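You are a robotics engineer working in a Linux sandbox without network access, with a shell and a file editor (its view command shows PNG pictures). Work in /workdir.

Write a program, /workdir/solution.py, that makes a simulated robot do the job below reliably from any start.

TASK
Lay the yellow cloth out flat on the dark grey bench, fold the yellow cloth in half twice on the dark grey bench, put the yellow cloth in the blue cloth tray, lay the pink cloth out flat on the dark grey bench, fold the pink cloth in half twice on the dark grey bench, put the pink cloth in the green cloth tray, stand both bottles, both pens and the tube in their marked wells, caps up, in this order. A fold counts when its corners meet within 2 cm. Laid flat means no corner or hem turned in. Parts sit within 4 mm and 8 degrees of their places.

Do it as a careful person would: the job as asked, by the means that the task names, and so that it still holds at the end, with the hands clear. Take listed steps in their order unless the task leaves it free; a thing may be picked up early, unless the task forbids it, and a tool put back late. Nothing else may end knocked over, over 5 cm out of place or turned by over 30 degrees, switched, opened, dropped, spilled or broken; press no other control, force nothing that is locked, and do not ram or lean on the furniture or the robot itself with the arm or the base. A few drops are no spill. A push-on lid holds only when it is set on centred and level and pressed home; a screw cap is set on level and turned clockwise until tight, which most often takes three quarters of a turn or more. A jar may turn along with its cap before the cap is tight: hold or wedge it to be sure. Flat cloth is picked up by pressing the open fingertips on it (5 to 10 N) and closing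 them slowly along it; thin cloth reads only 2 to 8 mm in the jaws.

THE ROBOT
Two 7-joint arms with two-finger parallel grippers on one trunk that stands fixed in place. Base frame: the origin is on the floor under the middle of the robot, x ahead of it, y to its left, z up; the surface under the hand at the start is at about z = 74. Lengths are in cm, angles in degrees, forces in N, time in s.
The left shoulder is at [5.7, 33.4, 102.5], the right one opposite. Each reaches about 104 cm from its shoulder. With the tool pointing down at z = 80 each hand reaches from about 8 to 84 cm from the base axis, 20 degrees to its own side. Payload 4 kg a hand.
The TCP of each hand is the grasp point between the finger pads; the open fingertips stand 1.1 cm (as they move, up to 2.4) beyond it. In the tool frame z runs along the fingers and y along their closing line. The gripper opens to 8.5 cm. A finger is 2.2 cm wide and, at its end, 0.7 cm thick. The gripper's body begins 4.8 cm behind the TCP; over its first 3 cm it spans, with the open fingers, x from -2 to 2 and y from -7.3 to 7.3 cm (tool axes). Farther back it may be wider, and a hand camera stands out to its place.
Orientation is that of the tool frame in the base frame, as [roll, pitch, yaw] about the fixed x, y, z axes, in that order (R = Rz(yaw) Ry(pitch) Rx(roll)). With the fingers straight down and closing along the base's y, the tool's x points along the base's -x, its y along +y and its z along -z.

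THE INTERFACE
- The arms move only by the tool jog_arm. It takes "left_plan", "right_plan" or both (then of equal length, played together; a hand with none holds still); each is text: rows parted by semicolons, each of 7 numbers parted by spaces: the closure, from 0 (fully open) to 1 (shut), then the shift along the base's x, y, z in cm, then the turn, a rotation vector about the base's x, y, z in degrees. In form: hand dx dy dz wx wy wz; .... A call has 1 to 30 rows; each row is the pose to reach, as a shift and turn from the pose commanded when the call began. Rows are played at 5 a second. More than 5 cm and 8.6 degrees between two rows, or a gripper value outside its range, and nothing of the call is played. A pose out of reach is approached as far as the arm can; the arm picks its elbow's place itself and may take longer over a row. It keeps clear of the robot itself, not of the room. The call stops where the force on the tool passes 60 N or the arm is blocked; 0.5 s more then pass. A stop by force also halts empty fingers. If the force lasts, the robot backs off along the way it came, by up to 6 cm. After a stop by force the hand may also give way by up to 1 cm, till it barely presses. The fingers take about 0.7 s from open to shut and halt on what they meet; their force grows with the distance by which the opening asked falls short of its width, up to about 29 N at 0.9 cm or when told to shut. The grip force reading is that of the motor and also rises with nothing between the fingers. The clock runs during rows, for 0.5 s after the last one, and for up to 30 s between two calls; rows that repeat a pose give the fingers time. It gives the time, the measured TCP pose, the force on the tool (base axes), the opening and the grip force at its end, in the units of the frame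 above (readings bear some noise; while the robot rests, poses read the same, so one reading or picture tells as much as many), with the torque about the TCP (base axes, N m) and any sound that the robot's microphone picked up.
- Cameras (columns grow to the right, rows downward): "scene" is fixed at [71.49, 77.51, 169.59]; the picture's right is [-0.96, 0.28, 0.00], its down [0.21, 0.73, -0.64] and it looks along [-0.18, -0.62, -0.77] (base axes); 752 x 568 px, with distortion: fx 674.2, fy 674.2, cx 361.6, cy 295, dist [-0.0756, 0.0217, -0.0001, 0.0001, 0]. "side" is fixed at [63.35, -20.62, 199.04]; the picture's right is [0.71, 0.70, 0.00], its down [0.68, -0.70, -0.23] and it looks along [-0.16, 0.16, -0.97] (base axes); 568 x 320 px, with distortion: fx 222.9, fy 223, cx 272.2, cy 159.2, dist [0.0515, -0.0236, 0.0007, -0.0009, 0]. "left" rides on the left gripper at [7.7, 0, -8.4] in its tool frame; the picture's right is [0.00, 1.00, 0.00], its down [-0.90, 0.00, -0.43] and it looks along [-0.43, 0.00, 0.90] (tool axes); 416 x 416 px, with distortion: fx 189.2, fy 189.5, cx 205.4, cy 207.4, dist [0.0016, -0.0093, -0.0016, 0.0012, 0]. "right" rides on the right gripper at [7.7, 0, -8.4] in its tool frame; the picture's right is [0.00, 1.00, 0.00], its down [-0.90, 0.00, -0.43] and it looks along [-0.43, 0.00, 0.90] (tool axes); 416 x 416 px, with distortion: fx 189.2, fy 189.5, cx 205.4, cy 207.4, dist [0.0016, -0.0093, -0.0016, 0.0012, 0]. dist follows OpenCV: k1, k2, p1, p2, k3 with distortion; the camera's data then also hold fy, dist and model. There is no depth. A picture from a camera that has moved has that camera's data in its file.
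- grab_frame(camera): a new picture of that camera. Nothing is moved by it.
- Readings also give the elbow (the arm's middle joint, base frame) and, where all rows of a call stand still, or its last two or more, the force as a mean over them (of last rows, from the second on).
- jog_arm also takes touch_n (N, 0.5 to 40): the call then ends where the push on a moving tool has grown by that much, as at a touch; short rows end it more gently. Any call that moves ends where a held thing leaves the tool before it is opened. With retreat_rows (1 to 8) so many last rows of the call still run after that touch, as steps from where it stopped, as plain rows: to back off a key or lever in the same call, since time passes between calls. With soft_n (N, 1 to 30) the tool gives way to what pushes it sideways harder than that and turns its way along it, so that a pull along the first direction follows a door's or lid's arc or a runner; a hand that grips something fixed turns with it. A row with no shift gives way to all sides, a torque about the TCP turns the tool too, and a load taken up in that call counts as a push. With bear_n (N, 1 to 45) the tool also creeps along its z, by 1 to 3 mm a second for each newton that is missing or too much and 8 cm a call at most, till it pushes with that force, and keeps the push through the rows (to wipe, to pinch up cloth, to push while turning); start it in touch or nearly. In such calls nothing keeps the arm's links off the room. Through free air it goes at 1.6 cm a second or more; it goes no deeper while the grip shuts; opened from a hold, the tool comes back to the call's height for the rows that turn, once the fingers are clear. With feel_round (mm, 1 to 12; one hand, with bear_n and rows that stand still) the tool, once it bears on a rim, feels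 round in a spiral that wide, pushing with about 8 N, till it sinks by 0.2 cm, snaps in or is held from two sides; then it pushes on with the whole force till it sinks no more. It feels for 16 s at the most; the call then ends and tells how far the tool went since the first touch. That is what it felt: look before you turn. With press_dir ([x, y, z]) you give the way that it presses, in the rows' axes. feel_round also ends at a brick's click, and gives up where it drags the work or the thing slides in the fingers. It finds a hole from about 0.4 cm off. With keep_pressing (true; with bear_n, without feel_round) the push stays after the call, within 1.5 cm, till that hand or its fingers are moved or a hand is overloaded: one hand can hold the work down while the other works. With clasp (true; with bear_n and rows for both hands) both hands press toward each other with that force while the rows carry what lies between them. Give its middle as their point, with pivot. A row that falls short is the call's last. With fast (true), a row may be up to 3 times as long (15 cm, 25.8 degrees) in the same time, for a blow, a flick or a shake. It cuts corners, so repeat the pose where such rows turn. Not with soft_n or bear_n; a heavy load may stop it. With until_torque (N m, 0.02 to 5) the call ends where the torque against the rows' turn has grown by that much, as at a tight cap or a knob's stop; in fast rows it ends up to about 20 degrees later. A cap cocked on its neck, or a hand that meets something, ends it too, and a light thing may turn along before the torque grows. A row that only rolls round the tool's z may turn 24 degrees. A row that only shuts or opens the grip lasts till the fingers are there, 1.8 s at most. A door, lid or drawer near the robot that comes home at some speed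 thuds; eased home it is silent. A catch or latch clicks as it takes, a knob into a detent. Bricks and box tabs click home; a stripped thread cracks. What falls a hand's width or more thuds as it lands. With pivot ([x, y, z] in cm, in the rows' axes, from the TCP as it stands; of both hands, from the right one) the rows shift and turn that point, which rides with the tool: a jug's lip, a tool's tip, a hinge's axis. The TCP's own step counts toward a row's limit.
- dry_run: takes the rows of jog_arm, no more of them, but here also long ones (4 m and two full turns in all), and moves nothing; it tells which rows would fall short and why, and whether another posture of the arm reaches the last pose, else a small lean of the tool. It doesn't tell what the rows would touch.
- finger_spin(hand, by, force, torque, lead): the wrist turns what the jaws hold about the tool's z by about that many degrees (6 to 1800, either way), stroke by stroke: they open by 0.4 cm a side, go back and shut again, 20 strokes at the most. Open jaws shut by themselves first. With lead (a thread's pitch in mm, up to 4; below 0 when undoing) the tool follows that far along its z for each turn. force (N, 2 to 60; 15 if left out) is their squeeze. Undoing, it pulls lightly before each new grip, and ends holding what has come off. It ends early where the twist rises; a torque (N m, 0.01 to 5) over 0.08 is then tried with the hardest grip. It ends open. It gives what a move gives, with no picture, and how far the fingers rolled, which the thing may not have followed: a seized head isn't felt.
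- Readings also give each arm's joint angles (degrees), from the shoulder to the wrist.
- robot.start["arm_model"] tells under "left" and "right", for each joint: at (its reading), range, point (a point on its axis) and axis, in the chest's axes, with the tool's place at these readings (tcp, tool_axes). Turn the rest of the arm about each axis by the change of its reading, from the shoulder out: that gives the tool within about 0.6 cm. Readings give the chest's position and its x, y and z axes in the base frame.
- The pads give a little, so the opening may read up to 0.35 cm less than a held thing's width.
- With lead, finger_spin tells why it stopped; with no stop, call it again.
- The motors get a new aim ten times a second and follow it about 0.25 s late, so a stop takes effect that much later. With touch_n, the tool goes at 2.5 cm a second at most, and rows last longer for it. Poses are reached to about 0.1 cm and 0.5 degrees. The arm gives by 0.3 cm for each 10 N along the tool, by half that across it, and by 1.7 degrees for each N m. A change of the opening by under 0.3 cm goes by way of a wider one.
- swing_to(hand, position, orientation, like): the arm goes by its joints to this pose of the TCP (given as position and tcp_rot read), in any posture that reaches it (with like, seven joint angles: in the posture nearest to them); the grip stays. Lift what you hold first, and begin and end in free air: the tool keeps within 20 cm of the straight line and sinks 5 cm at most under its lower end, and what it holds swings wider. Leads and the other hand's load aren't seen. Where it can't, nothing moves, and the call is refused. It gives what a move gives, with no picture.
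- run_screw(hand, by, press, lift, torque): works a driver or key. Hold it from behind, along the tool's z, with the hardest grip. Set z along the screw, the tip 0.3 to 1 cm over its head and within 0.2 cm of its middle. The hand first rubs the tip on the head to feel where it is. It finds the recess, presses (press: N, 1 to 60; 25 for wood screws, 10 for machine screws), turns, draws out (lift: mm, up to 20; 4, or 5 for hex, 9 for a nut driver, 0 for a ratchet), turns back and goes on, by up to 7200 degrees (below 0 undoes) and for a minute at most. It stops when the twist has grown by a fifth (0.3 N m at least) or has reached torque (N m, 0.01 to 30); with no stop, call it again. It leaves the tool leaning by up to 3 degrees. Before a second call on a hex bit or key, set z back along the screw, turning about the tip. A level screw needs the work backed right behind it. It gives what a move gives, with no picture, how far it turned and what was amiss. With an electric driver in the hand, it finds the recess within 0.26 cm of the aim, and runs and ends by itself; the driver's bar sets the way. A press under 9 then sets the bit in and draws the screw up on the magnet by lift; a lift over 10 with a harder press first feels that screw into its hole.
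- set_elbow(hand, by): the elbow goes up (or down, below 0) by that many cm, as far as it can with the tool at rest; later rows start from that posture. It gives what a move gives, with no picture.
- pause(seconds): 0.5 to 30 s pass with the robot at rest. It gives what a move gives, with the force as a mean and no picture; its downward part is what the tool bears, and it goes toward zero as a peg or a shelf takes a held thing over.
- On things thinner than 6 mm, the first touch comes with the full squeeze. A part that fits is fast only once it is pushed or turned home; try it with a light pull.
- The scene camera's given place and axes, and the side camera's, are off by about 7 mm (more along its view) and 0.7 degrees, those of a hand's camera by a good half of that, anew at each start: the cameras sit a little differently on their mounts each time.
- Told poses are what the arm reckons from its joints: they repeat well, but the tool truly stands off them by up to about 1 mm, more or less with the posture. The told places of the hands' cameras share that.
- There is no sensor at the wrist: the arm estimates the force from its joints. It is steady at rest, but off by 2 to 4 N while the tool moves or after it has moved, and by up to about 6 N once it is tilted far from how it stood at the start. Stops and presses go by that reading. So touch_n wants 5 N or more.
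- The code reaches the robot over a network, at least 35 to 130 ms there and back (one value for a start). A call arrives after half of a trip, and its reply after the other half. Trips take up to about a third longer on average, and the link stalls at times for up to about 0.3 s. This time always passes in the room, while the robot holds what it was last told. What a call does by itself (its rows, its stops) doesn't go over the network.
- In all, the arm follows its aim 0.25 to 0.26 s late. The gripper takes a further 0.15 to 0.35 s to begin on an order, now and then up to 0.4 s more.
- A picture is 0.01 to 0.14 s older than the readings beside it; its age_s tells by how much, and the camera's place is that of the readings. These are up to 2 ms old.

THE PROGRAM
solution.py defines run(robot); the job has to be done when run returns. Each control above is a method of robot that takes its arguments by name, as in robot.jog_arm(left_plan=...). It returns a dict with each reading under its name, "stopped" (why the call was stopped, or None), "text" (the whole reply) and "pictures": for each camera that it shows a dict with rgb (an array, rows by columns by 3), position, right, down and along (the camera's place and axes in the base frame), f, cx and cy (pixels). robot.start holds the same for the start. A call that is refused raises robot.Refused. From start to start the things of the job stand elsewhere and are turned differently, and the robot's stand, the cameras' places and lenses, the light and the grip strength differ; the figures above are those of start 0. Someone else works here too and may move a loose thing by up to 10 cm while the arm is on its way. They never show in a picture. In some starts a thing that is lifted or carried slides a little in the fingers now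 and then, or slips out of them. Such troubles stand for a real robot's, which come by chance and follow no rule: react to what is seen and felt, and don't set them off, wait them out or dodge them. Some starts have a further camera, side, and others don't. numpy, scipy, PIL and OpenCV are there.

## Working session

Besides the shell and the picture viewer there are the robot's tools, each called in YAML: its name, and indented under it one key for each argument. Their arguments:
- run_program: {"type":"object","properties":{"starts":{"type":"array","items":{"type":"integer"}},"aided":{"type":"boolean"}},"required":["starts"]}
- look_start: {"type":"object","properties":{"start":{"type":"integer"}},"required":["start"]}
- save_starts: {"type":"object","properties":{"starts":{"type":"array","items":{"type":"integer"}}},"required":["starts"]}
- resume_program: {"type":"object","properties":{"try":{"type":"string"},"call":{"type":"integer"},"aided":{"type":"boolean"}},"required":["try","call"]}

Start 0 reads:
clock: 0.0
left_position: [46.24, 28.52, 103.73]
left_tcp_rot: [-180.0, 0.0, 180.0]
left_force: [0.0, 0.0, 0.0]
left_moment: [0.0, 0.0, 0.0]
left_gripper_width: 8.52
left_grip_force: 0.0
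left_joint angles: [-38.6, 28.1, -68.9, 90.3, 26.5, 79.9, 147.3]
left_elbow: [20.51, 45.8, 139.88]
right_position: [43.72, -14.33, 108.88]
right_tcp_rot: [180.0, 0.0, 180.0]
right_force: [0.0, 0.0, 0.0]
right_moment: [0.0, 0.0, 0.0]
right_gripper_width: 8.52
right_grip_force: 0.0
right_joint angles: [0.2, 18.6, -37.1, 80.2, 11.2, 85.0, 143.1]
right_elbow: [19.0, -33.6, 142.51]
chest position: [-0.0, -0.0, 102.5]
chest axes: [[1.0, 0.0, 0.0], [0.0, 1.0, 0.0], [0.0, 0.0, 1.0]]
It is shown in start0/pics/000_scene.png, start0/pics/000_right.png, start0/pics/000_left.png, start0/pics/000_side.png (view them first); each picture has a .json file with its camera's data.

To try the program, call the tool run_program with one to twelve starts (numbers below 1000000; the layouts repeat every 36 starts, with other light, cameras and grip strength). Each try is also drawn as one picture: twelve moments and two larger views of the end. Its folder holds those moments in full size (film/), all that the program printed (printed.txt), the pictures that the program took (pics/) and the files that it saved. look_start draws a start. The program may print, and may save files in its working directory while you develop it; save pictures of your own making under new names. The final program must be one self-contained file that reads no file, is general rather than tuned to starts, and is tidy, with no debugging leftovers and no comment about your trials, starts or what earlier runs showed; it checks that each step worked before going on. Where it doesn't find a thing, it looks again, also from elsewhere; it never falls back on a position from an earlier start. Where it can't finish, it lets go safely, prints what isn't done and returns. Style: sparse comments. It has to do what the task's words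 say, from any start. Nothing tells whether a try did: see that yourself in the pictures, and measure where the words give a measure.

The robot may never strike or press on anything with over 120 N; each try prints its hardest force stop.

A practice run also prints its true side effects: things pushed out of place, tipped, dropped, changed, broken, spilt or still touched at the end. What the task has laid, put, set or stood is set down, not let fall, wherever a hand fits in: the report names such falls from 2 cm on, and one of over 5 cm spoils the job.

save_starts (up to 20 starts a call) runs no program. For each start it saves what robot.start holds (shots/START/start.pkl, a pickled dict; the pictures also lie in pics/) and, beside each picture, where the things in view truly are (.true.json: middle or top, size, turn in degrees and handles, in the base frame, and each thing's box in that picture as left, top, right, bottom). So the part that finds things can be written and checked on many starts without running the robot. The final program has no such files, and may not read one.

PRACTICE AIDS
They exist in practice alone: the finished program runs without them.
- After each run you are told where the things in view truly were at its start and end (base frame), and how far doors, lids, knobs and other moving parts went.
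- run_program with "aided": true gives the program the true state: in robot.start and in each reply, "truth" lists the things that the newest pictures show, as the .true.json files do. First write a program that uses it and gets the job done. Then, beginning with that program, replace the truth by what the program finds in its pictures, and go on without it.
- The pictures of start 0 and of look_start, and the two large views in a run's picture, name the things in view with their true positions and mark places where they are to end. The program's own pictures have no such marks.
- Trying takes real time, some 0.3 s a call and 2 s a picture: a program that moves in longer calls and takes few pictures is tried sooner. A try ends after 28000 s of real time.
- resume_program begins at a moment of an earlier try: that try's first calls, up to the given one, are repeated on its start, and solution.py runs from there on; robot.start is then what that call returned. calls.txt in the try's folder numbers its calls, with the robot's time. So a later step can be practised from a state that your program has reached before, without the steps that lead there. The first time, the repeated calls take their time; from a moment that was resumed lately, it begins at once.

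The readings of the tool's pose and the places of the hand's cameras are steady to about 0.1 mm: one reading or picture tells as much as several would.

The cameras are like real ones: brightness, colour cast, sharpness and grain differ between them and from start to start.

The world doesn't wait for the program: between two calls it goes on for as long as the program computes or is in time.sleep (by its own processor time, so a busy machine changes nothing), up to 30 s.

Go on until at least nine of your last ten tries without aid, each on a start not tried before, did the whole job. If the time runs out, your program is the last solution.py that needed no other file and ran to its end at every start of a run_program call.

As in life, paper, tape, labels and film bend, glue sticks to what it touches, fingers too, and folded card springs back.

```bash
cd /workdir; ls -laR . | head -50; cat start0/pics/*.json | head -300; nproc; free -g; python3 -c "import sys,cv2,numpy,scipy;print(sys.version,cv2.__version__,numpy.__version__,scipy.__version__)"
```

```text
.:
total 16
drwxr-xr-x  4 agent agent 4096 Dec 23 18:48 .
drwxr-xr-x 22 root  root  4096 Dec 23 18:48 ..
drwxr-xr-x  2 agent agent 4096 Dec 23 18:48 pics
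drwxr-xr-x  3 agent agent 4096 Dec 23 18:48 start0

./pics:
total 8
drwxr-xr-x 2 agent agent 4096 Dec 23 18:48 .
drwxr-xr-x 4 agent agent 4096 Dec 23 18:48 ..

./start0:
total 12
drwxr-xr-x 3 agent agent 4096 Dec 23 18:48 .
drwxr-xr-x 4 agent agent 4096 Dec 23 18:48 ..
drwxr-xr-x 2 agent agent 4096 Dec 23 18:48 pics

./start0/pics:
total 1284
drwxr-xr-x 2 agent agent   4096 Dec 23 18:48 .
drwxr-xr-x 3 agent agent   4096 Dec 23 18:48 ..
-rw-r--r-- 1 agent agent    271 Jan  1  1970 000_left.json
-rw-r--r-- 1 agent agent 257579 Jan  1  1970 000_left.png
-rw-r--r-- 1 agent agent    269 Jan  1  1970 000_right.json
-rw-r--r-- 1 agent agent 242872 Jan  1  1970 000_right.png
-rw-r--r-- 1 agent agent    275 Jan  1  1970 000_scene.json
-rw-r--r-- 1 agent agent 536767 Jan  1  1970 000_scene.png
-rw-r--r-- 1 agent agent    275 Jan  1  1970 000_side.json
-rw-r--r-- 1 agent agent 245614 Jan  1  1970 000_side.png
{"position": [38.44, 28.5, 112.18], "right": [-0.0003, 1.0, -0.0006], "down": [0.903, 0.0006, 0.4296], "along": [0.4296, -0.0004, -0.903], "f": 189.2, "cx": 205.4, "cy": 207.4, "fy": 189.5, "dist": [0.0016, -0.0093, -0.0016, 0.0012, 0], "model": "radial", "age_s": 0.095}{"position": [36.13, -14.39, 117.46], "right": [0.0, 1.0, -0.0013], "down": [0.903, 0.0006, 0.4295], "along": [0.4295, -0.0011, -0.903], "f": 189.2, "cx": 205.4, "cy": 207.4, "fy": 189.5, "dist": [0.0016, -0.0093, -0.0016, 0.0012, 0], "model": "radial", "age_s": 0.112}{"position": [71.49, 77.51, 169.59], "right": [-0.9603, 0.2791, 0.0], "down": [0.2135, 0.7348, -0.6438], "along": [-0.1797, -0.6182, -0.7652], "f": 674.2, "cx": 361.6, "cy": 295.0, "fy": 674.2, "dist": [-0.0756, 0.0217, -0.0001, 0.0001, 0], "model": "radial", "age_s": 0.111}{"position": [63.35, -20.62, 199.04], "right": [0.7148, 0.6994, 0.0], "down":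 [0.6814, -0.6964, -0.2254], "along": [-0.1576, 0.1611, -0.9743], "f": 222.9, "cx": 272.2, "cy": 159.2, "fy": 223.0, "dist": [0.0515, -0.0236, 0.0007, -0.0009, 0], "model": "radial", "age_s": 0.097}2
               total        used        free      shared  buff/cache   available
Mem:               3           0           3           0           0           3
Swap:              0           0           0
3.13.15 (main, Aug  5 2026, 12:25:43) [GCC 15.3.0] 4.12.0 2.3.5 1.16.1
```

View /workdir/start0/pics/000_scene.png

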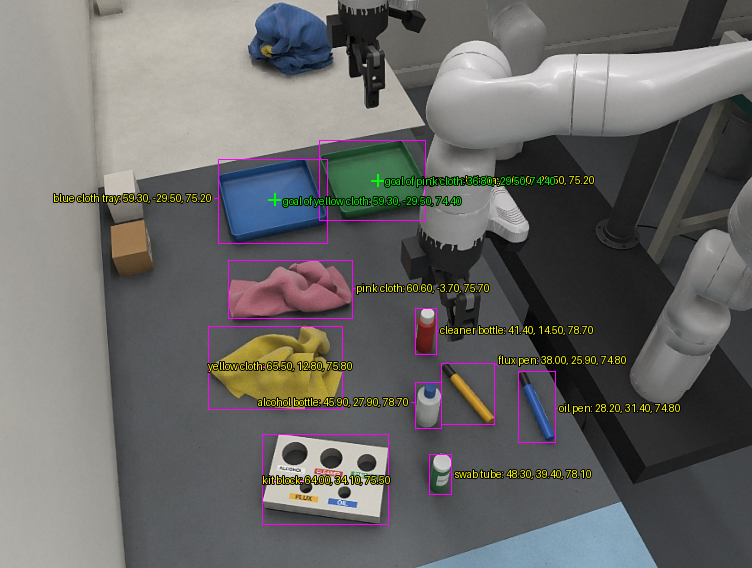

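View /workdir/start0/pics/000_right.png

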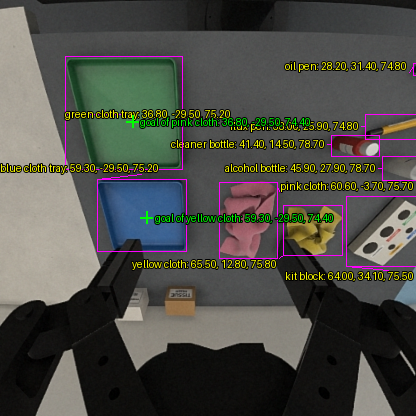

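View /workdir/start0/pics/000_left.png

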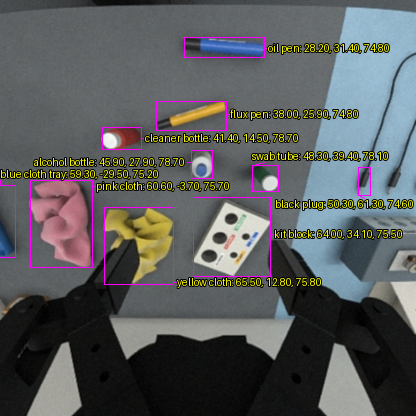

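View /workdir/start0/pics/000_side.png

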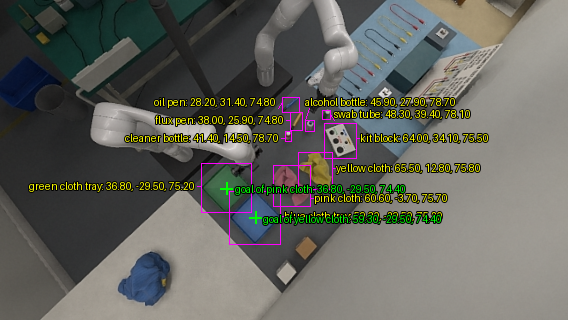

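save_starts:
  starts: [0,1,2,3,4,5,6,7,8,9,10,11,12,13,14,15,16,17,18,19]

```text
shots/0: start.pkl, pics/000_scene.true.json, pics/000_right.true.json, pics/000_left.true.json, pics/000_side.true.json
shots/1: start.pkl, pics/000_scene.true.json, pics/000_right.true.json, pics/000_left.true.json, pics/000_side.true.json
shots/2: start.pkl, pics/000_scene.true.json, pics/000_right.true.json, pics/000_left.true.json, pics/000_side.true.json
shots/3: start.pkl, pics/000_scene.true.json, pics/000_right.true.json, pics/000_left.true.json, pics/000_side.true.json
shots/4: start.pkl, pics/000_scene.true.json, pics/000_right.true.json, pics/000_left.true.json, pics/000_side.true.json
shots/5: start.pkl, pics/000_scene.true.json, pics/000_right.true.json, pics/000_left.true.json, pics/000_side.true.json
shots/6: start.pkl, pics/000_scene.true.json, pics/000_right.true.json, pics/000_left.true.json, pics/000_side.true.json
shots/7: start.pkl, pics/000_scene.true.json, pics/000_right.true.json, pics/000_left.true.json, pics/000_side.true.json
shots/8: start.pkl, pics/000_scene.true.json, pics/000_right.true.json, pics/000_left.true.json, pics/000_side.true.json
shots/9: start.pkl, pics/000_scene.true.json, pics/000_right.true.json, pics/000_left.true.json, pics/000_side.true.json
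shots/10: start.pkl, pics/000_scene.true.json, pics/000_right.true.json, pics/000_left.true.json, pics/000_side.true.json
shots/11: start.pkl, pics/000_scene.true.json, pics/000_right.true.json, pics/000_left.true.json, pics/000_side.true.json
shots/12: start.pkl, pics/000_scene.true.json, pics/000_right.true.json, pics/000_left.true.json, pics/000_side.true.json
shots/13: start.pkl, pics/000_scene.true.json, pics/000_right.true.json, pics/000_left.true.json, pics/000_side.true.json
shots/14: start.pkl, pics/000_scene.true.json, pics/000_right.true.json, pics/000_left.true.json, pics/000_side.true.json
shots/15: start.pkl, pics/000_scene.true.json, pics/000_right.true.json, pics/000_left.true.json, pics/000_side.true.json
shots/16: start.pkl, pics/000_scene.true.json, pics/000_right.true.json, pics/000_left.true.json, pics/000_side.true.json
shots/17: start.pkl, pics/000_scene.true.json, pics/000_right.true.json, pics/000_left.true.json, pics/000_side.true.json
shots/18: start.pkl, pics/000_scene.true.json, pics/000_right.true.json, pics/000_left.true.json, pics/000_side.true.json
shots/19: start.pkl, pics/000_scene.true.json, pics/000_right.true.json, pics/000_left.true.json, pics/000_side.true.json
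```

look_start:
  start: 1

```text
clock: 0.0
left_position: [42.49, 17.7, 106.17]
left_tcp_rot: [-179.9, 0.0, 180.0]
left_force: [0.0, 0.0, 0.0]
left_moment: [0.0, 0.0, 0.0]
left_gripper_width: 8.52
left_grip_force: 0.1
left_joint angles: [-8.8, 16.3, -41.6, 88.9, 10.9, 79.0, 146.3]
left_elbow: [17.21, 35.39, 143.0]
right_position: [44.91, -9.84, 108.25]
right_tcp_rot: [-180.0, 0.0, 180.0]
right_force: [0.0, 0.0, 0.0]
right_moment: [0.0, 0.0, 0.0]
right_gripper_width: 8.52
right_grip_force: 0.0
right_joint angles: [15.6, 21.1, -22.9, 75.4, 8.1, 85.1, 142.2]
right_elbow: [20.5, -29.5, 141.79]
chest position: [0.01, 0.02, 102.47]
chest axes: [[1.0, -0.0002, 0.0], [0.0002, 1.0, 0.0], [0.0, 0.0, 1.0]]
pictures: runs/002_start1/pics/000_scene.png, runs/002_start1/pics/000_right.png, runs/002_start1/pics/000_left.png, runs/002_start1/pics/000_side.png
```

save_starts:
  starts: [20,21,22,23,24,25,26,27,28,29,30,31,32,33,34,35]

```text
shots/20: start.pkl, pics/000_scene.true.json, pics/000_right.true.json, pics/000_left.true.json, pics/000_side.true.json
shots/21: start.pkl, pics/000_scene.true.json, pics/000_right.true.json, pics/000_left.true.json, pics/000_side.true.json
shots/22: start.pkl, pics/000_scene.true.json, pics/000_right.true.json, pics/000_left.true.json, pics/000_side.true.json
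shots/23: start.pkl, pics/000_scene.true.json, pics/000_right.true.json, pics/000_left.true.json, pics/000_side.true.json
shots/24: start.pkl, pics/000_scene.true.json, pics/000_right.true.json, pics/000_left.true.json, pics/000_side.true.json
shots/25: start.pkl, pics/000_scene.true.json, pics/000_right.true.json, pics/000_left.true.json, pics/000_side.true.json
shots/26: start.pkl, pics/000_scene.true.json, pics/000_right.true.json, pics/000_left.true.json, pics/000_side.true.json
shots/27: start.pkl, pics/000_scene.true.json, pics/000_right.true.json, pics/000_left.true.json, pics/000_side.true.json
shots/28: start.pkl, pics/000_scene.true.json, pics/000_right.true.json, pics/000_left.true.json, pics/000_side.true.json
shots/29: start.pkl, pics/000_scene.true.json, pics/000_right.true.json, pics/000_left.true.json, pics/000_side.true.json
shots/30: start.pkl, pics/000_scene.true.json, pics/000_right.true.json, pics/000_left.true.json, pics/000_side.true.json
shots/31: start.pkl, pics/000_scene.true.json, pics/000_right.true.json, pics/000_left.true.json, pics/000_side.true.json
shots/32: start.pkl, pics/000_scene.true.json, pics/000_right.true.json, pics/000_left.true.json, pics/000_side.true.json
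shots/33: start.pkl, pics/000_scene.true.json, pics/000_right.true.json, pics/000_left.true.json, pics/000_side.true.json
shots/34: start.pkl, pics/000_scene.true.json, pics/000_right.true.json, pics/000_left.true.json, pics/000_side.true.json
shots/35: start.pkl, pics/000_scene.true.json, pics/000_right.true.json, pics/000_left.true.json, pics/000_side.true.json
```

```bash
cd /workdir; cat shots/0/pics/000_scene.true.json; echo; cat shots/0/pics/000_left.true.json | head -c 1500; python3 -c "
import pickle
s=pickle.load(open('shots/0/start.pkl','rb'))
for k,v in s.items():
    if k=='pictures':
        for c,p in v.items(): print(c,{a:(b.shape if a=='rgb' else b) for a,b in p.items()})
    else: print(k,repr(v))
"
```

```text
{"time_s": 0.0, "things": [{"name": "yellow cloth", "centre": [65.5, 12.8, 75.8], "corners": [[78.2, 9.3, 75.4], [74.3, 15.6, 74.1], [60.0, 21.1, 74.6], [57.1, 6.7, 74.1]], "top_z": 79.8, "own_corners": [[56.6, 15.6, 74.1], [57.1, 6.7, 74.1], [74.3, 15.6, 74.1], [64.3, 20.7, 74.1]], "lies_open": 0.31, "box": [208, 326, 342, 409]}, {"name": "dark grey bench", "top": [58.8, 2.0, 74.0], "size": [95.0, 71.0], "yaw": -90.0}, {"name": "blue cloth tray", "top": [59.3, -29.5, 74.4], "size": [18.9, 18.9], "yaw": -90.0}, {"name": "pink cloth", "centre": [60.6, -3.7, 75.7], "corners": [[72.3, -0.9, 74.9], [51.1, 1.6, 74.5], [51.7, -8.4, 74.1], [71.0, -10.6, 74.1]], "top_z": 79.5, "own_corners": [[51.7, -8.4, 74.1], [58.9, -5.7, 74.1], [71.0, -10.6, 74.1], [59.5, -7.8, 75.7]], "lies_open": 0.31, "box": [228, 260, 352, 318]}, {"name": "green cloth tray", "top": [36.8, -29.5, 74.4], "size": [18.9, 18.9], "yaw": -90.0}, {"name": "kit block", "centre": [64.0, 34.1, 75.5], "size": [17.0, 11.0, 3.0], "yaw": 155.0, "tilt": 0, "foot_top_z": [74.0, 77.0], "box": [262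, 434, 388, 524]}, {"name": "alcohol bottle", "centre": [45.9, 27.9, 78.7], "size": [3.6, 3.6, 9.4], "yaw": -87.0, "tilt": 0, "foot_top_z": [74.0, 83.4], "box": [415, 382, 441, 428]}, {"name": "cleaner bottle", "centre": [41.4, 14.5, 78.7], "size": [3.1, 3.1, 9.5], "yaw": 42.0, "tilt": 0, "foot_top_z": [74.0, 83.5], "box": [415, 308, 436, 354]}, {"name": "swab tube", "centre": [48.3, 39.4, 78.1], "size": [2.6, 2.6, 8.2], "yaw": -170.0, "tilt": 0, "foot_top_z": [74.0, 82.2], "box": [429, 454, 451, 494]}, {"name": "flux pen", "centre": [38.0, 25.9, 74.8], "size": [1.6, 1.6, 12.5], "yaw": 15.0, "tilt": 90, "foot_top_z": [73.9, 75.7], "box": [441, 363, 494, 424]}, {"name": "oil pen", "centre": [28.2, 31.4, 74.8], "size": [1.6, 1.6, 12.5], "yaw": -4.0, "tilt": 90, "foot_top_z": [73.9, 75.7], "box": [518, 371, 555, 442]}, {"name": "green cloth tray", "centre": [36.8, -29.5, 75.2], "size": [19.5, 19.5, 2.5], "yaw": -90.0, "tilt": 0, "foot_top_z": [74.0, 76.5], "box": [319, 140, 425, 220]}, {"name": "blue cloth tray", "centre": [59.3, -29.5, 75.2], "size": [19.5, 19.5, 2.5], "yaw": -90.0, "tilt": 0, "foot_top_z": [74.0, 76.5], "box": [218, 159, 327, 243]}, {"name": "black plug", "centre": [50.3, 61.3, 74.6], "size": [1.3, 1.2, 5.5], "yaw": -90.0, "tilt": 90, "foot_top_z": [74.0, 75.2]}]}
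{"time_s": 0.0, "things": [{"name": "yellow cloth", "centre": [65.5, 12.8, 75.8], "corners": [[78.2, 9.3, 75.4], [74.3, 15.6, 74.1], [60.0, 21.1, 74.6], [57.1, 6.7, 74.1]], "top_z": 79.8, "own_corners": [[56.6, 15.6, 74.1], [57.1, 6.7, 74.1], [74.3, 15.6, 74.1], [64.3, 20.7, 74.1]], "lies_open": 0.31, "box": [104, 207, 173, 284]}, {"name": "dark grey bench", "top": [58.8, 2.0, 74.0], "size": [95.0, 71.0], "yaw": -90.0}, {"name": "blue cloth tray", "top": [59.3, -29.5, 74.4], "size": [18.9, 18.9], "yaw": -90.0}, {"name": "pink cloth", "centre": [60.6, -3.7, 75.7], "corners": [[72.3, -0.9, 74.9], [51.1, 1.6, 74.5], [51.7, -8.4, 74.1], [71.0, -10.6, 74.1]], "top_z": 79.5, "own_corners": [[51.7, -8.4, 74.1], [58.9, -5.7, 74.1], [71.0, -10.6, 74.1], [59.5, -7.8, 75.7]], "lies_open": 0.31, "box": [30, 180, 92, 267]}, {"name": "green cloth tray", "top": [36.8, -29.5, 74.4], "size": [18.9, 18.9], "yaw": -90.0}, {"name": "kit block", "centre": [64.0, 34.1, 75.5], "size": [17.0, 11.0, 3.0], "yaw": 155.0, "tilt": 0, "foot_top_z": [74.0, 77.0], "box": [193, 197, 270, 276]}, {"name": "alcohol bottle", "centre": [45.9, 27.9, 78.7], "size": [3.6, 3.6, 9.4], "yaw": -87.0, "tilt": 0, "foot_top_z": [74.0, 83.4], "box": [191, 150, 212, 178]}, {"name": "cleaner bottle", "centre": [41.4, 14.5, 78.7], "size": [3.1, 3.1, 9.5], "yaw": 42.0, "tilt": 0, "foot_top_z": [74.0, 83.5], "box": [102, 127, 141, 149]}, {"name": "swab tube", "centre": [48.3, 39.4, 78.1], "size": [2.6, 2.6, 8.2], "yaw": -170.0, stopped None
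text 'clock: 0.0\nleft_position: [46.24, 28.52, 103.73]\nleft_tcp_rot: [-180.0, 0.0, 180.0]\nleft_force: [0.0, 0.0, 0.0]\nleft_moment: [0.0, 0.0, 0.0]\nleft_gripper_width: 8.52\nleft_grip_force: 0.0\nleft_joint angles: [-38.6, 28.1, -68.9, 90.3, 26.5, 79.9, 147.3]\nleft_elbow: [20.51, 45.8, 139.88]\nright_position: [43.72, -14.33, 108.88]\nright_tcp_rot: [180.0, 0.0, 180.0]\nright_force: [0.0, 0.0, 0.0]\nright_moment: [0.0, 0.0, 0.0]\nright_gripper_width: 8.52\nright_grip_force: 0.0\nright_joint angles: [0.2, 18.6, -37.1, 80.2, 11.2, 85.0, 143.1]\nright_elbow: [19.0, -33.6, 142.51]\nchest position: [-0.0, -0.0, 102.5]\nchest axes: [[1.0, 0.0, 0.0], [0.0, 1.0, 0.0], [0.0, 0.0, 1.0]]'
clock 0.0
left_position [46.24, 28.52, 103.73]
left_tcp_rot [-180.0, 0.0, 180.0]
left_force [0.0, 0.0, 0.0]
left_moment [0.0, 0.0, 0.0]
left_gripper_width 8.52
left_grip_force 0.0
left_joint angles [-38.6, 28.1, -68.9, 90.3, 26.5, 79.9, 147.3]
left_elbow [20.51, 45.8, 139.88]
right_position [43.72, -14.33, 108.88]
right_tcp_rot [180.0, 0.0, 180.0]
right_force [0.0, 0.0, 0.0]
right_moment [0.0, 0.0, 0.0]
right_gripper_width 8.52
right_grip_force 0.0
right_joint angles [0.2, 18.6, -37.1, 80.2, 11.2, 85.0, 143.1]
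right_elbow [19.0, -33.6, 142.51]
chest position [-0.0, -0.0, 102.5]
chest axes [[1.0, 0.0, 0.0], [0.0, 1.0, 0.0], [0.0, 0.0, 1.0]]
scene {'position': array([ 71.49,  77.51, 169.59]), 'right': array([-0.9603,  0.2791,  0.    ]), 'down': array([ 0.2135,  0.7348, -0.6438]), 'along': array([-0.1797, -0.6182, -0.7652]), 'f': 674.2, 'cx': 361.6, 'cy': 295.0, 'fy': 674.2, 'dist': array([-0.0756,  0.0217, -0.0001,  0.0001,  0.    ]), 'model': 'radial', 'age_s': 0.111, 'rgb': (568, 752, 3)}
right {'position': array([ 36.13, -14.39, 117.46]), 'right': array([ 0.    ,  1.    , -0.0013]), 'down': array([9.030e-01, 6.000e-04, 4.295e-01]), 'along': array([ 0.4295, -0.0011, -0.903 ]), 'f': 189.2, 'cx': 205.4, 'cy': 207.4, 'fy': 189.5, 'dist': array([ 0.0016, -0.0093, -0.0016,  0.0012,  0.    ]), 'model': 'radial', 'age_s': 0.112, 'rgb': (416, 416, 3)}
left {'position': array([ 38.44,  28.5 , 112.18]), 'right': array([-3.e-04,  1.e+00, -6.e-04]), 'down': array([9.030e-01, 6.000e-04, 4.296e-01]), 'along': array([ 4.296e-01, -4.000e-04, -9.030e-01]), 'f': 189.2, 'cx': 205.4, 'cy': 207.4, 'fy': 189.5, 'dist': array([ 0.0016, -0.0093, -0.0016,  0.0012,  0.    ]), 'model': 'radial', 'age_s': 0.095, 'rgb': (416, 416, 3)}
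side {'position': array([ 63.35, -20.62, 199.04]), 'right': array([0.7148, 0.6994, 0.    ]), 'down': array([ 0.6814, -0.6964, -0.2254]), 'along': array([-0.1576,  0.1611, -0.9743]), 'f': 222.9, 'cx': 272.2, 'cy': 159.2, 'fy': 223.0, 'dist': array([ 0.0515, -0.0236,  0.0007, -0.0009,  0.    ]), 'model': 'radial', 'age_s': 0.097, 'rgb': (320, 568, 3)}
arm_model {'left': {'at': [-38.63, 28.08, -68.86, 90.33, 26.48, 79.91, 147.28], 'range': [[-175.0, 175.0], [-126.0, 126.0], [-175.0, 175.0], [2.0, 145.0], [-175.0, 175.0], [-117.0, 117.0], [-175.0, 175.0]], 'point': [[6.0, 33.0, -12.84], [5.66, 33.42, 0.0], [13.0, 40.1, 18.56], [20.47, 45.78, 37.4], [37.48, 34.19, 34.04], [46.25, 28.54, 32.19], [46.24, 28.52, 15.44]], 'axis': [[0.0, 0.0, -1.0], [-0.6243, 0.7812, 0.0], [0.3677, 0.2939, 0.8823], [0.4177, 0.7955, -0.4391], [0.8287, -0.5316, -0.1749], [0.54, 0.8417, 0.0], [0.0002, -0.0002, -1.0]], 'slides': [False, False, False, False, False, False, False], 'tcp': [46.25, 28.52, 1.24], 'tool_axes': [[-1.0, -0.0006, -0.0002], [-0.0006, 1.0, -0.0002], [0.0002, -0.0002, -1.0]]}, 'right': {'at': [0.21, 18.57, -37.13, 80.16, 11.17, 84.96, 143.14], 'range': [[-175.0, 175.0], [-126.0, 126.0], [-175.0, 175.0], [2.0, 145.0], [-175.0, 175.0], [-117.0, 117.0], [-175.0, 175.0]], 'point': [[6.0, -33.0, -12.84], [6.0, -33.54, 0.0], [12.71, -34.15, 19.94], [19.04, -33.62, 40.01], [35.28, -20.66, 38.29], [43.71, -14.31, 37.36], [43.71, -14.31, 20.61]], 'axis': [[0.0, 0.0, 1.0], [-0.0037, 1.0, 0.0], [-0.3185, -0.0012, -0.9479], [-0.5751, 0.7952, 0.1922], [-0.7969, -0.5976, 0.0882], [-0.6, 0.8, -0.0007], [-0.0001, 0.0008, 1.0]], 'slides': [False, False, False, False, False, False, False], 'tcp': [43.71, -14.32, 6.41], 'tool_axes': [[-1.0, -0.0002, -0.0001], [-0.0002, 1.0, -0.0008], [0.0001, -0.0008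, -1.0]]}}
```

```bash
cd /workdir; mkdir -p dev v; cat > dev/ov.py <<'E'
import pickle,json,numpy as np,cv2
ims=[]
for i in range(36):
    s=pickle.load(open(f'shots/{i}/start.pkl','rb'))
    p=s['pictures']['scene']
    im=cv2.resize(p['rgb'],(600,450),interpolation=cv2.INTER_AREA).copy()
    cv2.putText(im,str(i),(5,25),0,1,(255,0,0),2)
    ims.append(im)
    print(i,list(s['pictures']),p['position'],p['rgb'].shape,p['f'],s['pictures']['left']['rgb'].shape,s['pictures']['left']['f'],s['left_position'],s['right_position'],s['chest position'])
for k in range(4):
    g=np.vstack([np.hstack(ims[k*9+r*3:k*9+r*3+3]) for r in range(3)])
    cv2.imwrite(f'v/ov{k}.png',g[...,::-1])
E
python3 dev/ov.py
```

```text
0 ['scene', 'right', 'left', 'side'] [ 71.49  77.51 169.59] (568, 752, 3) 674.2 (416, 416, 3) 189.2 [46.24, 28.52, 103.73] [43.72, -14.33, 108.88] [-0.0, -0.0, 102.5]
1 ['scene', 'right', 'left', 'side'] [ 24.4   93.36 146.16] (568, 752, 3) 572.2 (416, 416, 3) 189.2 [42.49, 17.7, 106.17] [44.91, -9.84, 108.25] [0.01, 0.02, 102.47]
2 ['scene', 'right', 'left', 'side'] [ 80.04 -73.98 177.14] (568, 752, 3) 422.1 (416, 416, 3) 189.2 [49.89, 21.48, 102.31] [47.21, -26.93, 102.35] [-0.01, 0.02, 102.48]
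3 ['scene', 'right', 'left', 'side'] [ 86.59 -67.42 177.9 ] (568, 752, 3) 433.7 (416, 416, 3) 189.2 [42.55, 17.39, 108.24] [51.52, -17.31, 102.23] [-0.01, -0.0, 102.48]
4 ['scene', 'right', 'left', 'side'] [ 87.45  75.48 168.08] (568, 752, 3) 610.9 (416, 416, 3) 189.2 [47.86, 25.64, 103.02] [42.97, -16.43, 106.12] [-0.01, 0.03, 102.49]
5 ['scene', 'right', 'left', 'side'] [ 47.56  89.85 154.25] (568, 752, 3) 612.0 (416, 416, 3) 189.2 [46.9, 27.43, 106.66] [51.7, -16.71, 102.44] [-0.0, 0.0, 102.48]
6 ['scene', 'right', 'left', 'side'] [ 75.25 118.38 176.39] (568, 752, 3) 721.3 (416, 416, 3) 189.2 [46.27, 28.54, 104.4] [50.49, -19.94, 98.64] [-0.01, 0.0, 102.49]
7 ['scene', 'right', 'left', 'side'] [ 78.96 117.1  170.63] (568, 752, 3) 721.3 (416, 416, 3) 189.2 [40.88, 20.98, 111.8] [51.32, -17.77, 103.22] [-0.0, 0.02, 102.48]
8 ['scene', 'right', 'left', 'side'] [ 85.    52.48 179.72] (568, 752, 3) 603.4 (416, 416, 3) 189.2 [44.29, 12.29, 107.47] [41.91, -19.08, 107.58] [0.01, -0.01, 102.49]
9 ['scene', 'right', 'left', 'side'] [ 25.82 112.81 232.46] (568, 752, 3) 721.3 (416, 416, 3) 189.2 [47.6, 26.34, 102.18] [49.46, -22.33, 100.75] [0.01, 0.0, 102.48]
10 ['scene', 'right', 'left', 'side'] [ 74.37  79.65 159.41] (568, 752, 3) 678.0 (416, 416, 3) 189.2 [42.21, 18.29, 107.27] [51.48, -17.43, 103.09] [-0.01, 0.0, 102.47]
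11 ['scene', 'right', 'left', 'side'] [  14.84 -103.2   144.89] (568, 752, 3) 576.9 (416, 416, 3) 189.2 [37.37, 4.23, 106.01] [40.17, -22.34, 109.41] [0.0, -0.01, 102.49]
12 ['scene', 'right', 'left', 'side'] [ 77.82  53.45 175.92] (568, 752, 3) 601.1 (416, 416, 3) 189.2 [45.25, 7.87, 103.35] [49.16, -23.2, 101.28] [-0.02, 0.01, 102.48]
13 ['scene', 'right', 'left', 'side'] [ 85.8  -58.46 179.44] (568, 752, 3) 416.7 (416, 416, 3) 189.2 [45.9, 29.08, 109.33] [53.13, -11.27, 100.64] [0.0, 0.02, 102.49]
14 ['scene', 'right', 'left', 'side'] [ 85.11 -86.56 169.02] (568, 752, 3) 448.0 (416, 416, 3) 189.2 [43.42, 15.03, 105.26] [52.85, -33.73, 101.19] [0.0, 0.02, 102.48]
15 ['scene', 'right', 'left', 'side'] [  87.5  -100.98  145.11] (568, 752, 3) 494.8 (416, 416, 3) 189.2 [42.52, 17.46, 107.93] [47.45, -26.62, 100.63] [-0.0, -0.0, 102.49]
16 ['scene', 'right', 'left', 'side'] [ 77.29  74.41 166.06] (568, 752, 3) 644.8 (416, 416, 3) 189.2 [47.08, 27.2, 101.73] [50.21, -20.76, 100.15] [-0.01, -0.02, 102.46]
17 ['scene', 'right', 'left', 'side'] [ 50.36  83.45 152.79] (568, 752, 3) 624.3 (416, 416, 3) 189.2 [43.77, 14.1, 104.74] [47.71, -26.0, 104.57] [-0.01, 0.0, 102.47]
18 ['scene', 'right', 'left', 'side'] [ 75.44  74.68 171.24] (568, 752, 3) 668.3 (416, 416, 3) 189.2 [48.16, 25.16, 106.69] [42.77, -16.92, 109.04] [-0.01, -0.01, 102.46]
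19 ['scene', 'right', 'left', 'side'] [ 69.27  60.72 175.08] (568, 752, 3) 635.7 (416, 416, 3) 189.2 [43.39, 15.3, 106.94] [45.81, -29.23, 103.7] [-0.0, -0.01, 102.47]
20 ['scene', 'right', 'left', 'side'] [ 32.12  98.23 195.67] (568, 752, 3) 721.3 (416, 416, 3) 189.2 [49.03, 23.45, 104.55] [50.22, -20.88, 99.51] [-0.01, 0.0, 102.48]
21 ['scene', 'right', 'left', 'side'] [ 84.43 -79.92 170.82] (568, 752, 3) 449.9 (416, 416, 3) 189.2 [42.95, 16.41, 107.74] [46.65, -27.85, 103.86] [-0.01, -0.0, 102.5]
22 ['scene', 'right', 'left', 'side'] [ 63.36 117.44 178.78] (568, 752, 3) 721.3 (416, 416, 3) 189.2 [46.34, 28.42, 102.26] [53.08, -11.45, 100.51] [-0.0, 0.01, 102.48]
23 ['scene', 'right', 'left', 'side'] [ 91.64 -91.65 157.28] (568, 752, 3) 472.0 (416, 416, 3) 189.2 [52.73, 13.2, 100.89] [48.86, -23.83, 101.83] [-0.01, -0.02, 102.49]
24 ['scene', 'right', 'left', 'side'] [ 80.47 -63.28 181.08] (568, 752, 3) 425.7 (416, 416, 3) 189.2 [50.71, 19.63, 101.85] [48.79, -23.86, 102.25] [-0.02, 0.0, 102.49]
25 ['scene', 'right', 'left', 'side'] [ 73.76  73.71 167.9 ] (568, 752, 3) 640.0 (416, 416, 3) 189.2 [41.96, 18.74, 108.77] [50.8, -19.3, 100.26] [0.01, -0.01, 102.48]
26 ['scene', 'right', 'left', 'side'] [ 46.89 -99.22 144.56] (568, 752, 3) 539.3 (416, 416, 3) 189.2 [53.45, 25.44, 101.62] [51.34, -17.99, 98.64] [0.01, -0.0, 102.48]
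27 ['scene', 'right', 'left', 'side'] [ 72.37  81.33 154.3 ] (568, 752, 3) 664.9 (416, 416, 3) 189.2 [50.49, 20.16, 101.64] [50.28, -20.81, 100.75] [-0.01, 0.03, 102.49]
28 ['scene', 'right', 'left', 'side'] [ 65.06  81.89 171.86] (568, 752, 3) 581.1 (416, 416, 3) 189.2 [47.68, 26.23, 104.82] [53.84, -7.95, 100.53] [-0.02, -0.0, 102.48]
29 ['scene', 'right', 'left', 'side'] [ 69.61  98.77 151.68] (568, 752, 3) 718.2 (416, 416, 3) 189.2 [55.75, 31.36, 99.26] [44.73, -10.35, 105.31] [-0.01, -0.02, 102.48]
30 ['scene', 'right', 'left', 'side'] [ 59.33  76.97 166.48] (568, 752, 3) 603.8 (416, 416, 3) 189.2 [50.76, 19.39, 100.23] [49.17, -23.2, 104.99] [0.0, -0.02, 102.48]
31 ['scene', 'right', 'left', 'side'] [ 78.63  83.49 149.19] (568, 752, 3) 685.5 (416, 416, 3) 189.2 [44.37, 12.06, 104.21] [42.76, -16.92, 109.01] [-0.01, -0.0, 102.49]
32 ['scene', 'right', 'left', 'side'] [ 54.02  84.57 158.06] (568, 752, 3) 715.6 (416, 416, 3) 189.2 [52.84, 23.61, 102.01] [48.07, -25.37, 103.18] [0.0, -0.0, 102.46]
33 ['scene', 'right', 'left', 'side'] [ 32.77 -80.17 161.94] (568, 752, 3) 586.9 (416, 416, 3) 189.2 [42.55, 17.51, 106.29] [43.75, -14.08, 108.08] [-0.02, -0.01, 102.47]
34 ['scene', 'right', 'left', 'side'] [ 75.08 -81.33 164.25] (568, 752, 3) 473.3 (416, 416, 3) 189.2 [45.55, 29.69, 107.7] [44.58, -11.54, 109.1] [-0.0, -0.02, 102.48]
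35 ['scene', 'right', 'left', 'side'] [ 72.62  91.41 159.2 ] (568, 752, 3) 719.7 (416, 416, 3) 189.2 [50.84, 41.51, 102.6] [45.77, -4.94, 100.49] [-0.02, 0.01, 102.49]
```

View /workdir/v/ov0.png

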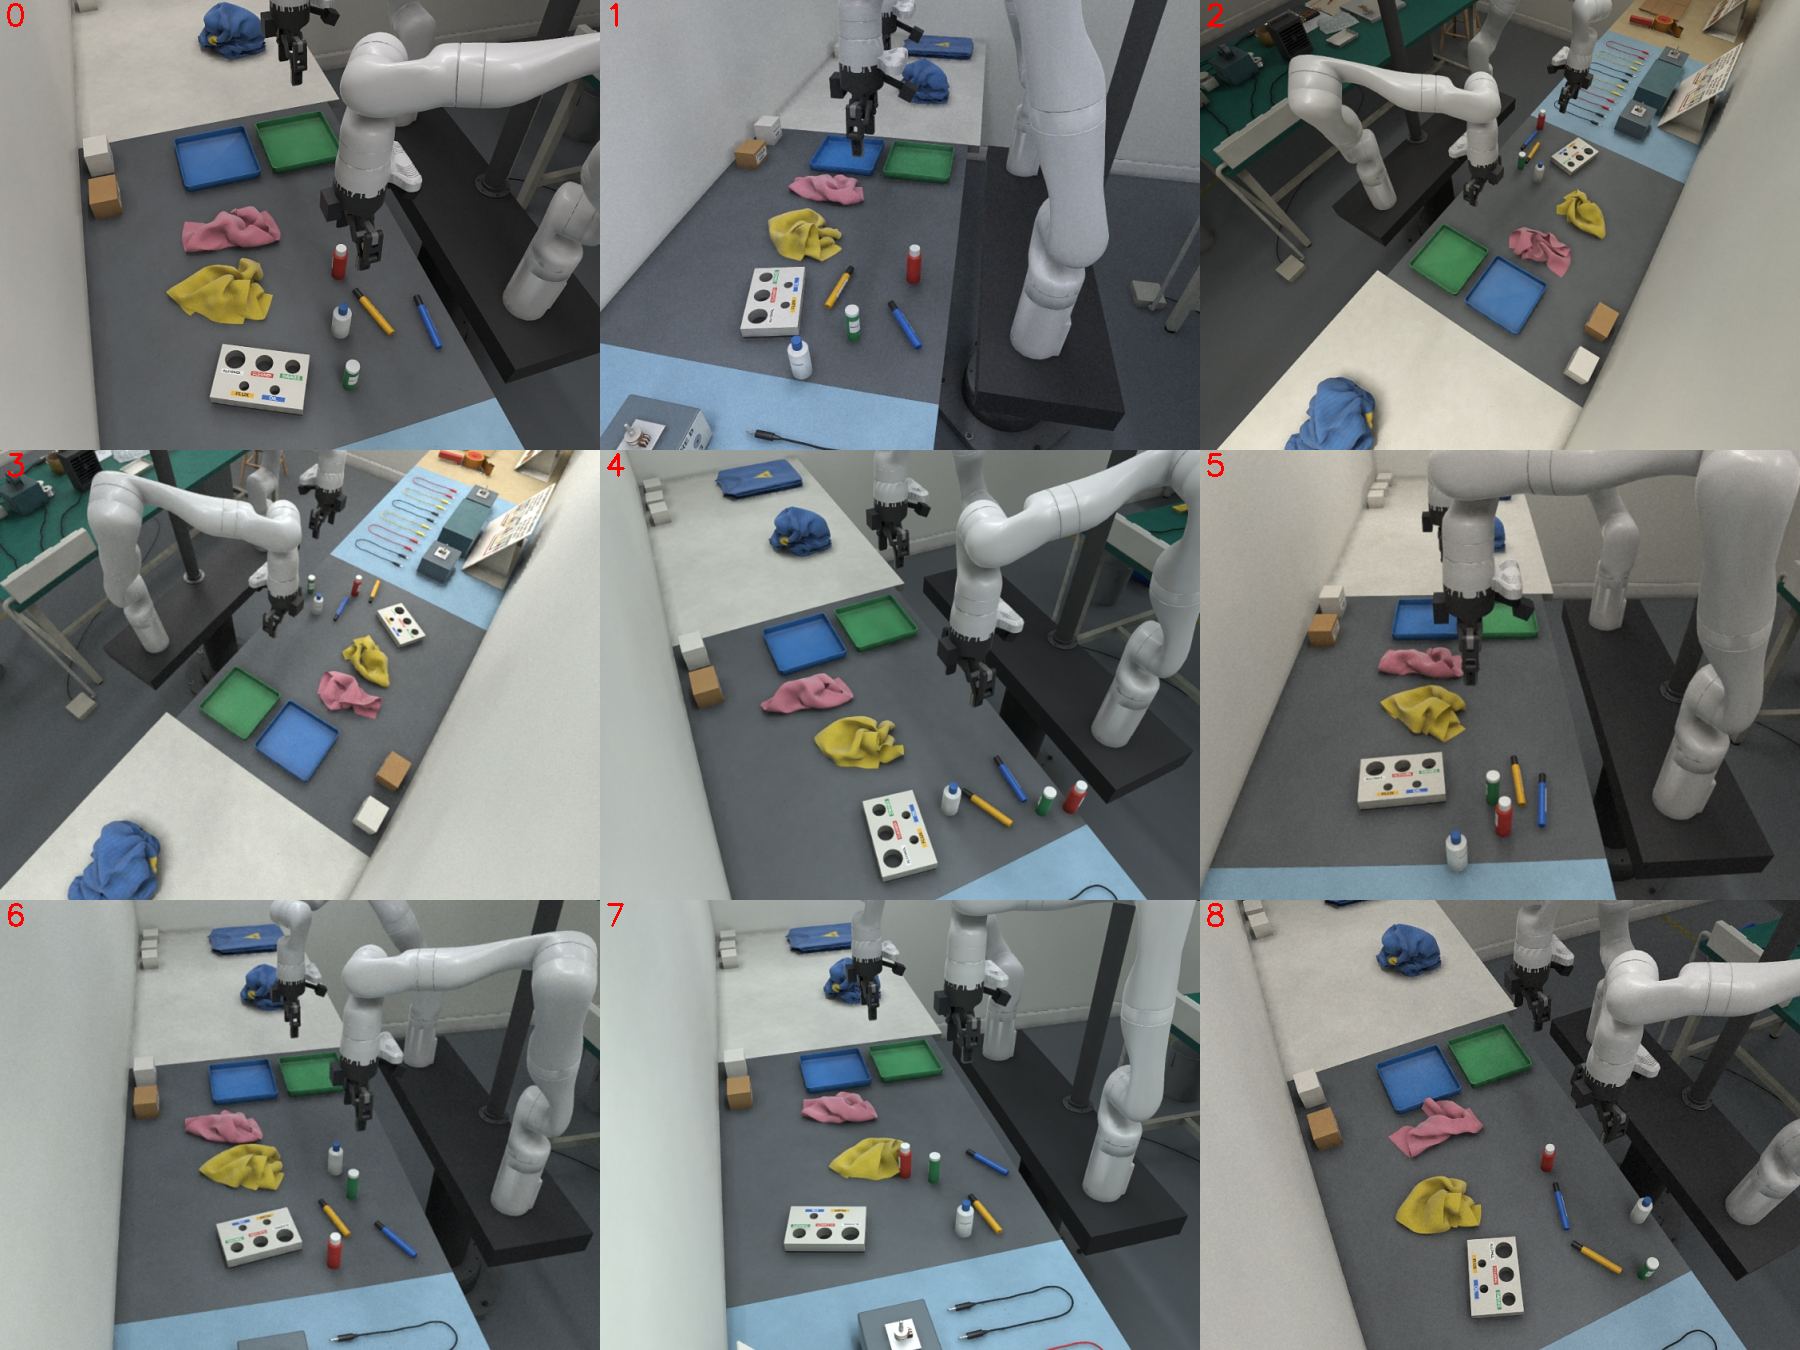

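```bash
cd /workdir; cat > dev/lay.py <<'E'
import pickle,json,numpy as np,cv2,glob
tiles=[]
for i in range(36):
    T={}
    for f in glob.glob(f'shots/{i}/pics/*.true.json'):
        for t in json.load(open(f))['things']:
            T[t['name']+('_top' if 'top' in t else '')]=t
    b=T['dark grey bench_top']
    print(i,'bench',b['top'],b['size'],b['yaw'],'blue',T['blue cloth tray']['centre'][:2],T['blue cloth tray']['yaw'],'green',T['green cloth tray']['centre'][:2],T['green cloth tray']['yaw'],'kit',T['kit block']['centre'][:2],T['kit block']['yaw'],[k for k in T if k not in ('yellow cloth','pink cloth') and 'tray' not in k and 'pen' not in k and 'bottle' not in k and 'tube' not in k and 'bench' not in k and 'kit' not in k], T['yellow cloth']['lies_open'],T['pink cloth']['lies_open'], T['flux pen']['yaw'],T['oil pen']['yaw'])
    S=3
    im=np.full((300,360,3),255,np.uint8)
    P=lambda p:(int((60-p[1])*S),int((105-p[0])*S))
    def rect(c,s,yaw,col):
        a=np.radians(yaw);R=np.array([[np.cos(a),-np.sin(a)],[np.sin(a),np.cos(a)]])
        pts=[P(np.array(c[:2])+R@np.array([sx*s[0]/2,sy*s[1]/2])) for sx,sy in((1,1),(1,-1),(-1,-1),(-1,1))]
        cv2.polylines(im,[np.array(pts)],True,col,1)
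    rect(b['top'],b['size'],b['yaw'],(0,0,0))
    for k,t in T.items():
        if 'cloth' in k and 'tray' not in k:
            col=(0,200,200) if 'yel' in k else (200,100,255)
            cv2.polylines(im,[np.array([P(p) for p in t['corners']])],True,col,1)
            for p in t['own_corners']: cv2.circle(im,P(p),2,col,-1)
        elif 'centre' in t:
            s=t['size']
            if t['tilt']>45: s=[s[2],s[0]]
            rect(t['centre'],s,t['yaw'],(255,0,0) if 'pen' in k else (0,0,255))
    cv2.putText(im,str(i),(5,25),0,0.7,(255,0,0),2)
    tiles.append(im)
cv2.imwrite('v/lay.png',np.vstack([np.hstack(tiles[r*6:r*6+6]) for r in range(6)]))
E
python3 dev/lay.py
```

```text
0 bench [58.8, 2.0, 74.0] [95.0, 71.0] -90.0 blue [59.3, -29.5] -90.0 green [36.8, -29.5] -90.0 kit [64.0, 34.1] 155.0 ['black plug'] 0.31 0.31 15.0 -4.0
1 bench [58.8, 2.0, 74.0] [95.0, 71.0] -90.0 blue [59.3, -29.5] -90.0 green [36.8, -29.5] -90.0 kit [58.5, 33.6] -76.0 [] 0.31 0.3 -9.0 36.0
2 bench [63.8, -8.0, 74.0] [95.0, 71.0] -90.0 blue [64.3, -39.5] -90.0 green [41.8, -39.5] -90.0 kit [56.2, 26.3] -105.0 ['black plug', 'black test lead'] 0.31 0.33 5.0 0.0Traceback (most recent call last):
  File "/workdir/dev/lay.py", line 24, in <module>
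    s=t['size']
      ~^^^^^^^^
KeyError: 'size'
```

View /workdir/v/lay.png

```text
The path /workdir/v/lay.png does not exist. Please provide a valid path.
```

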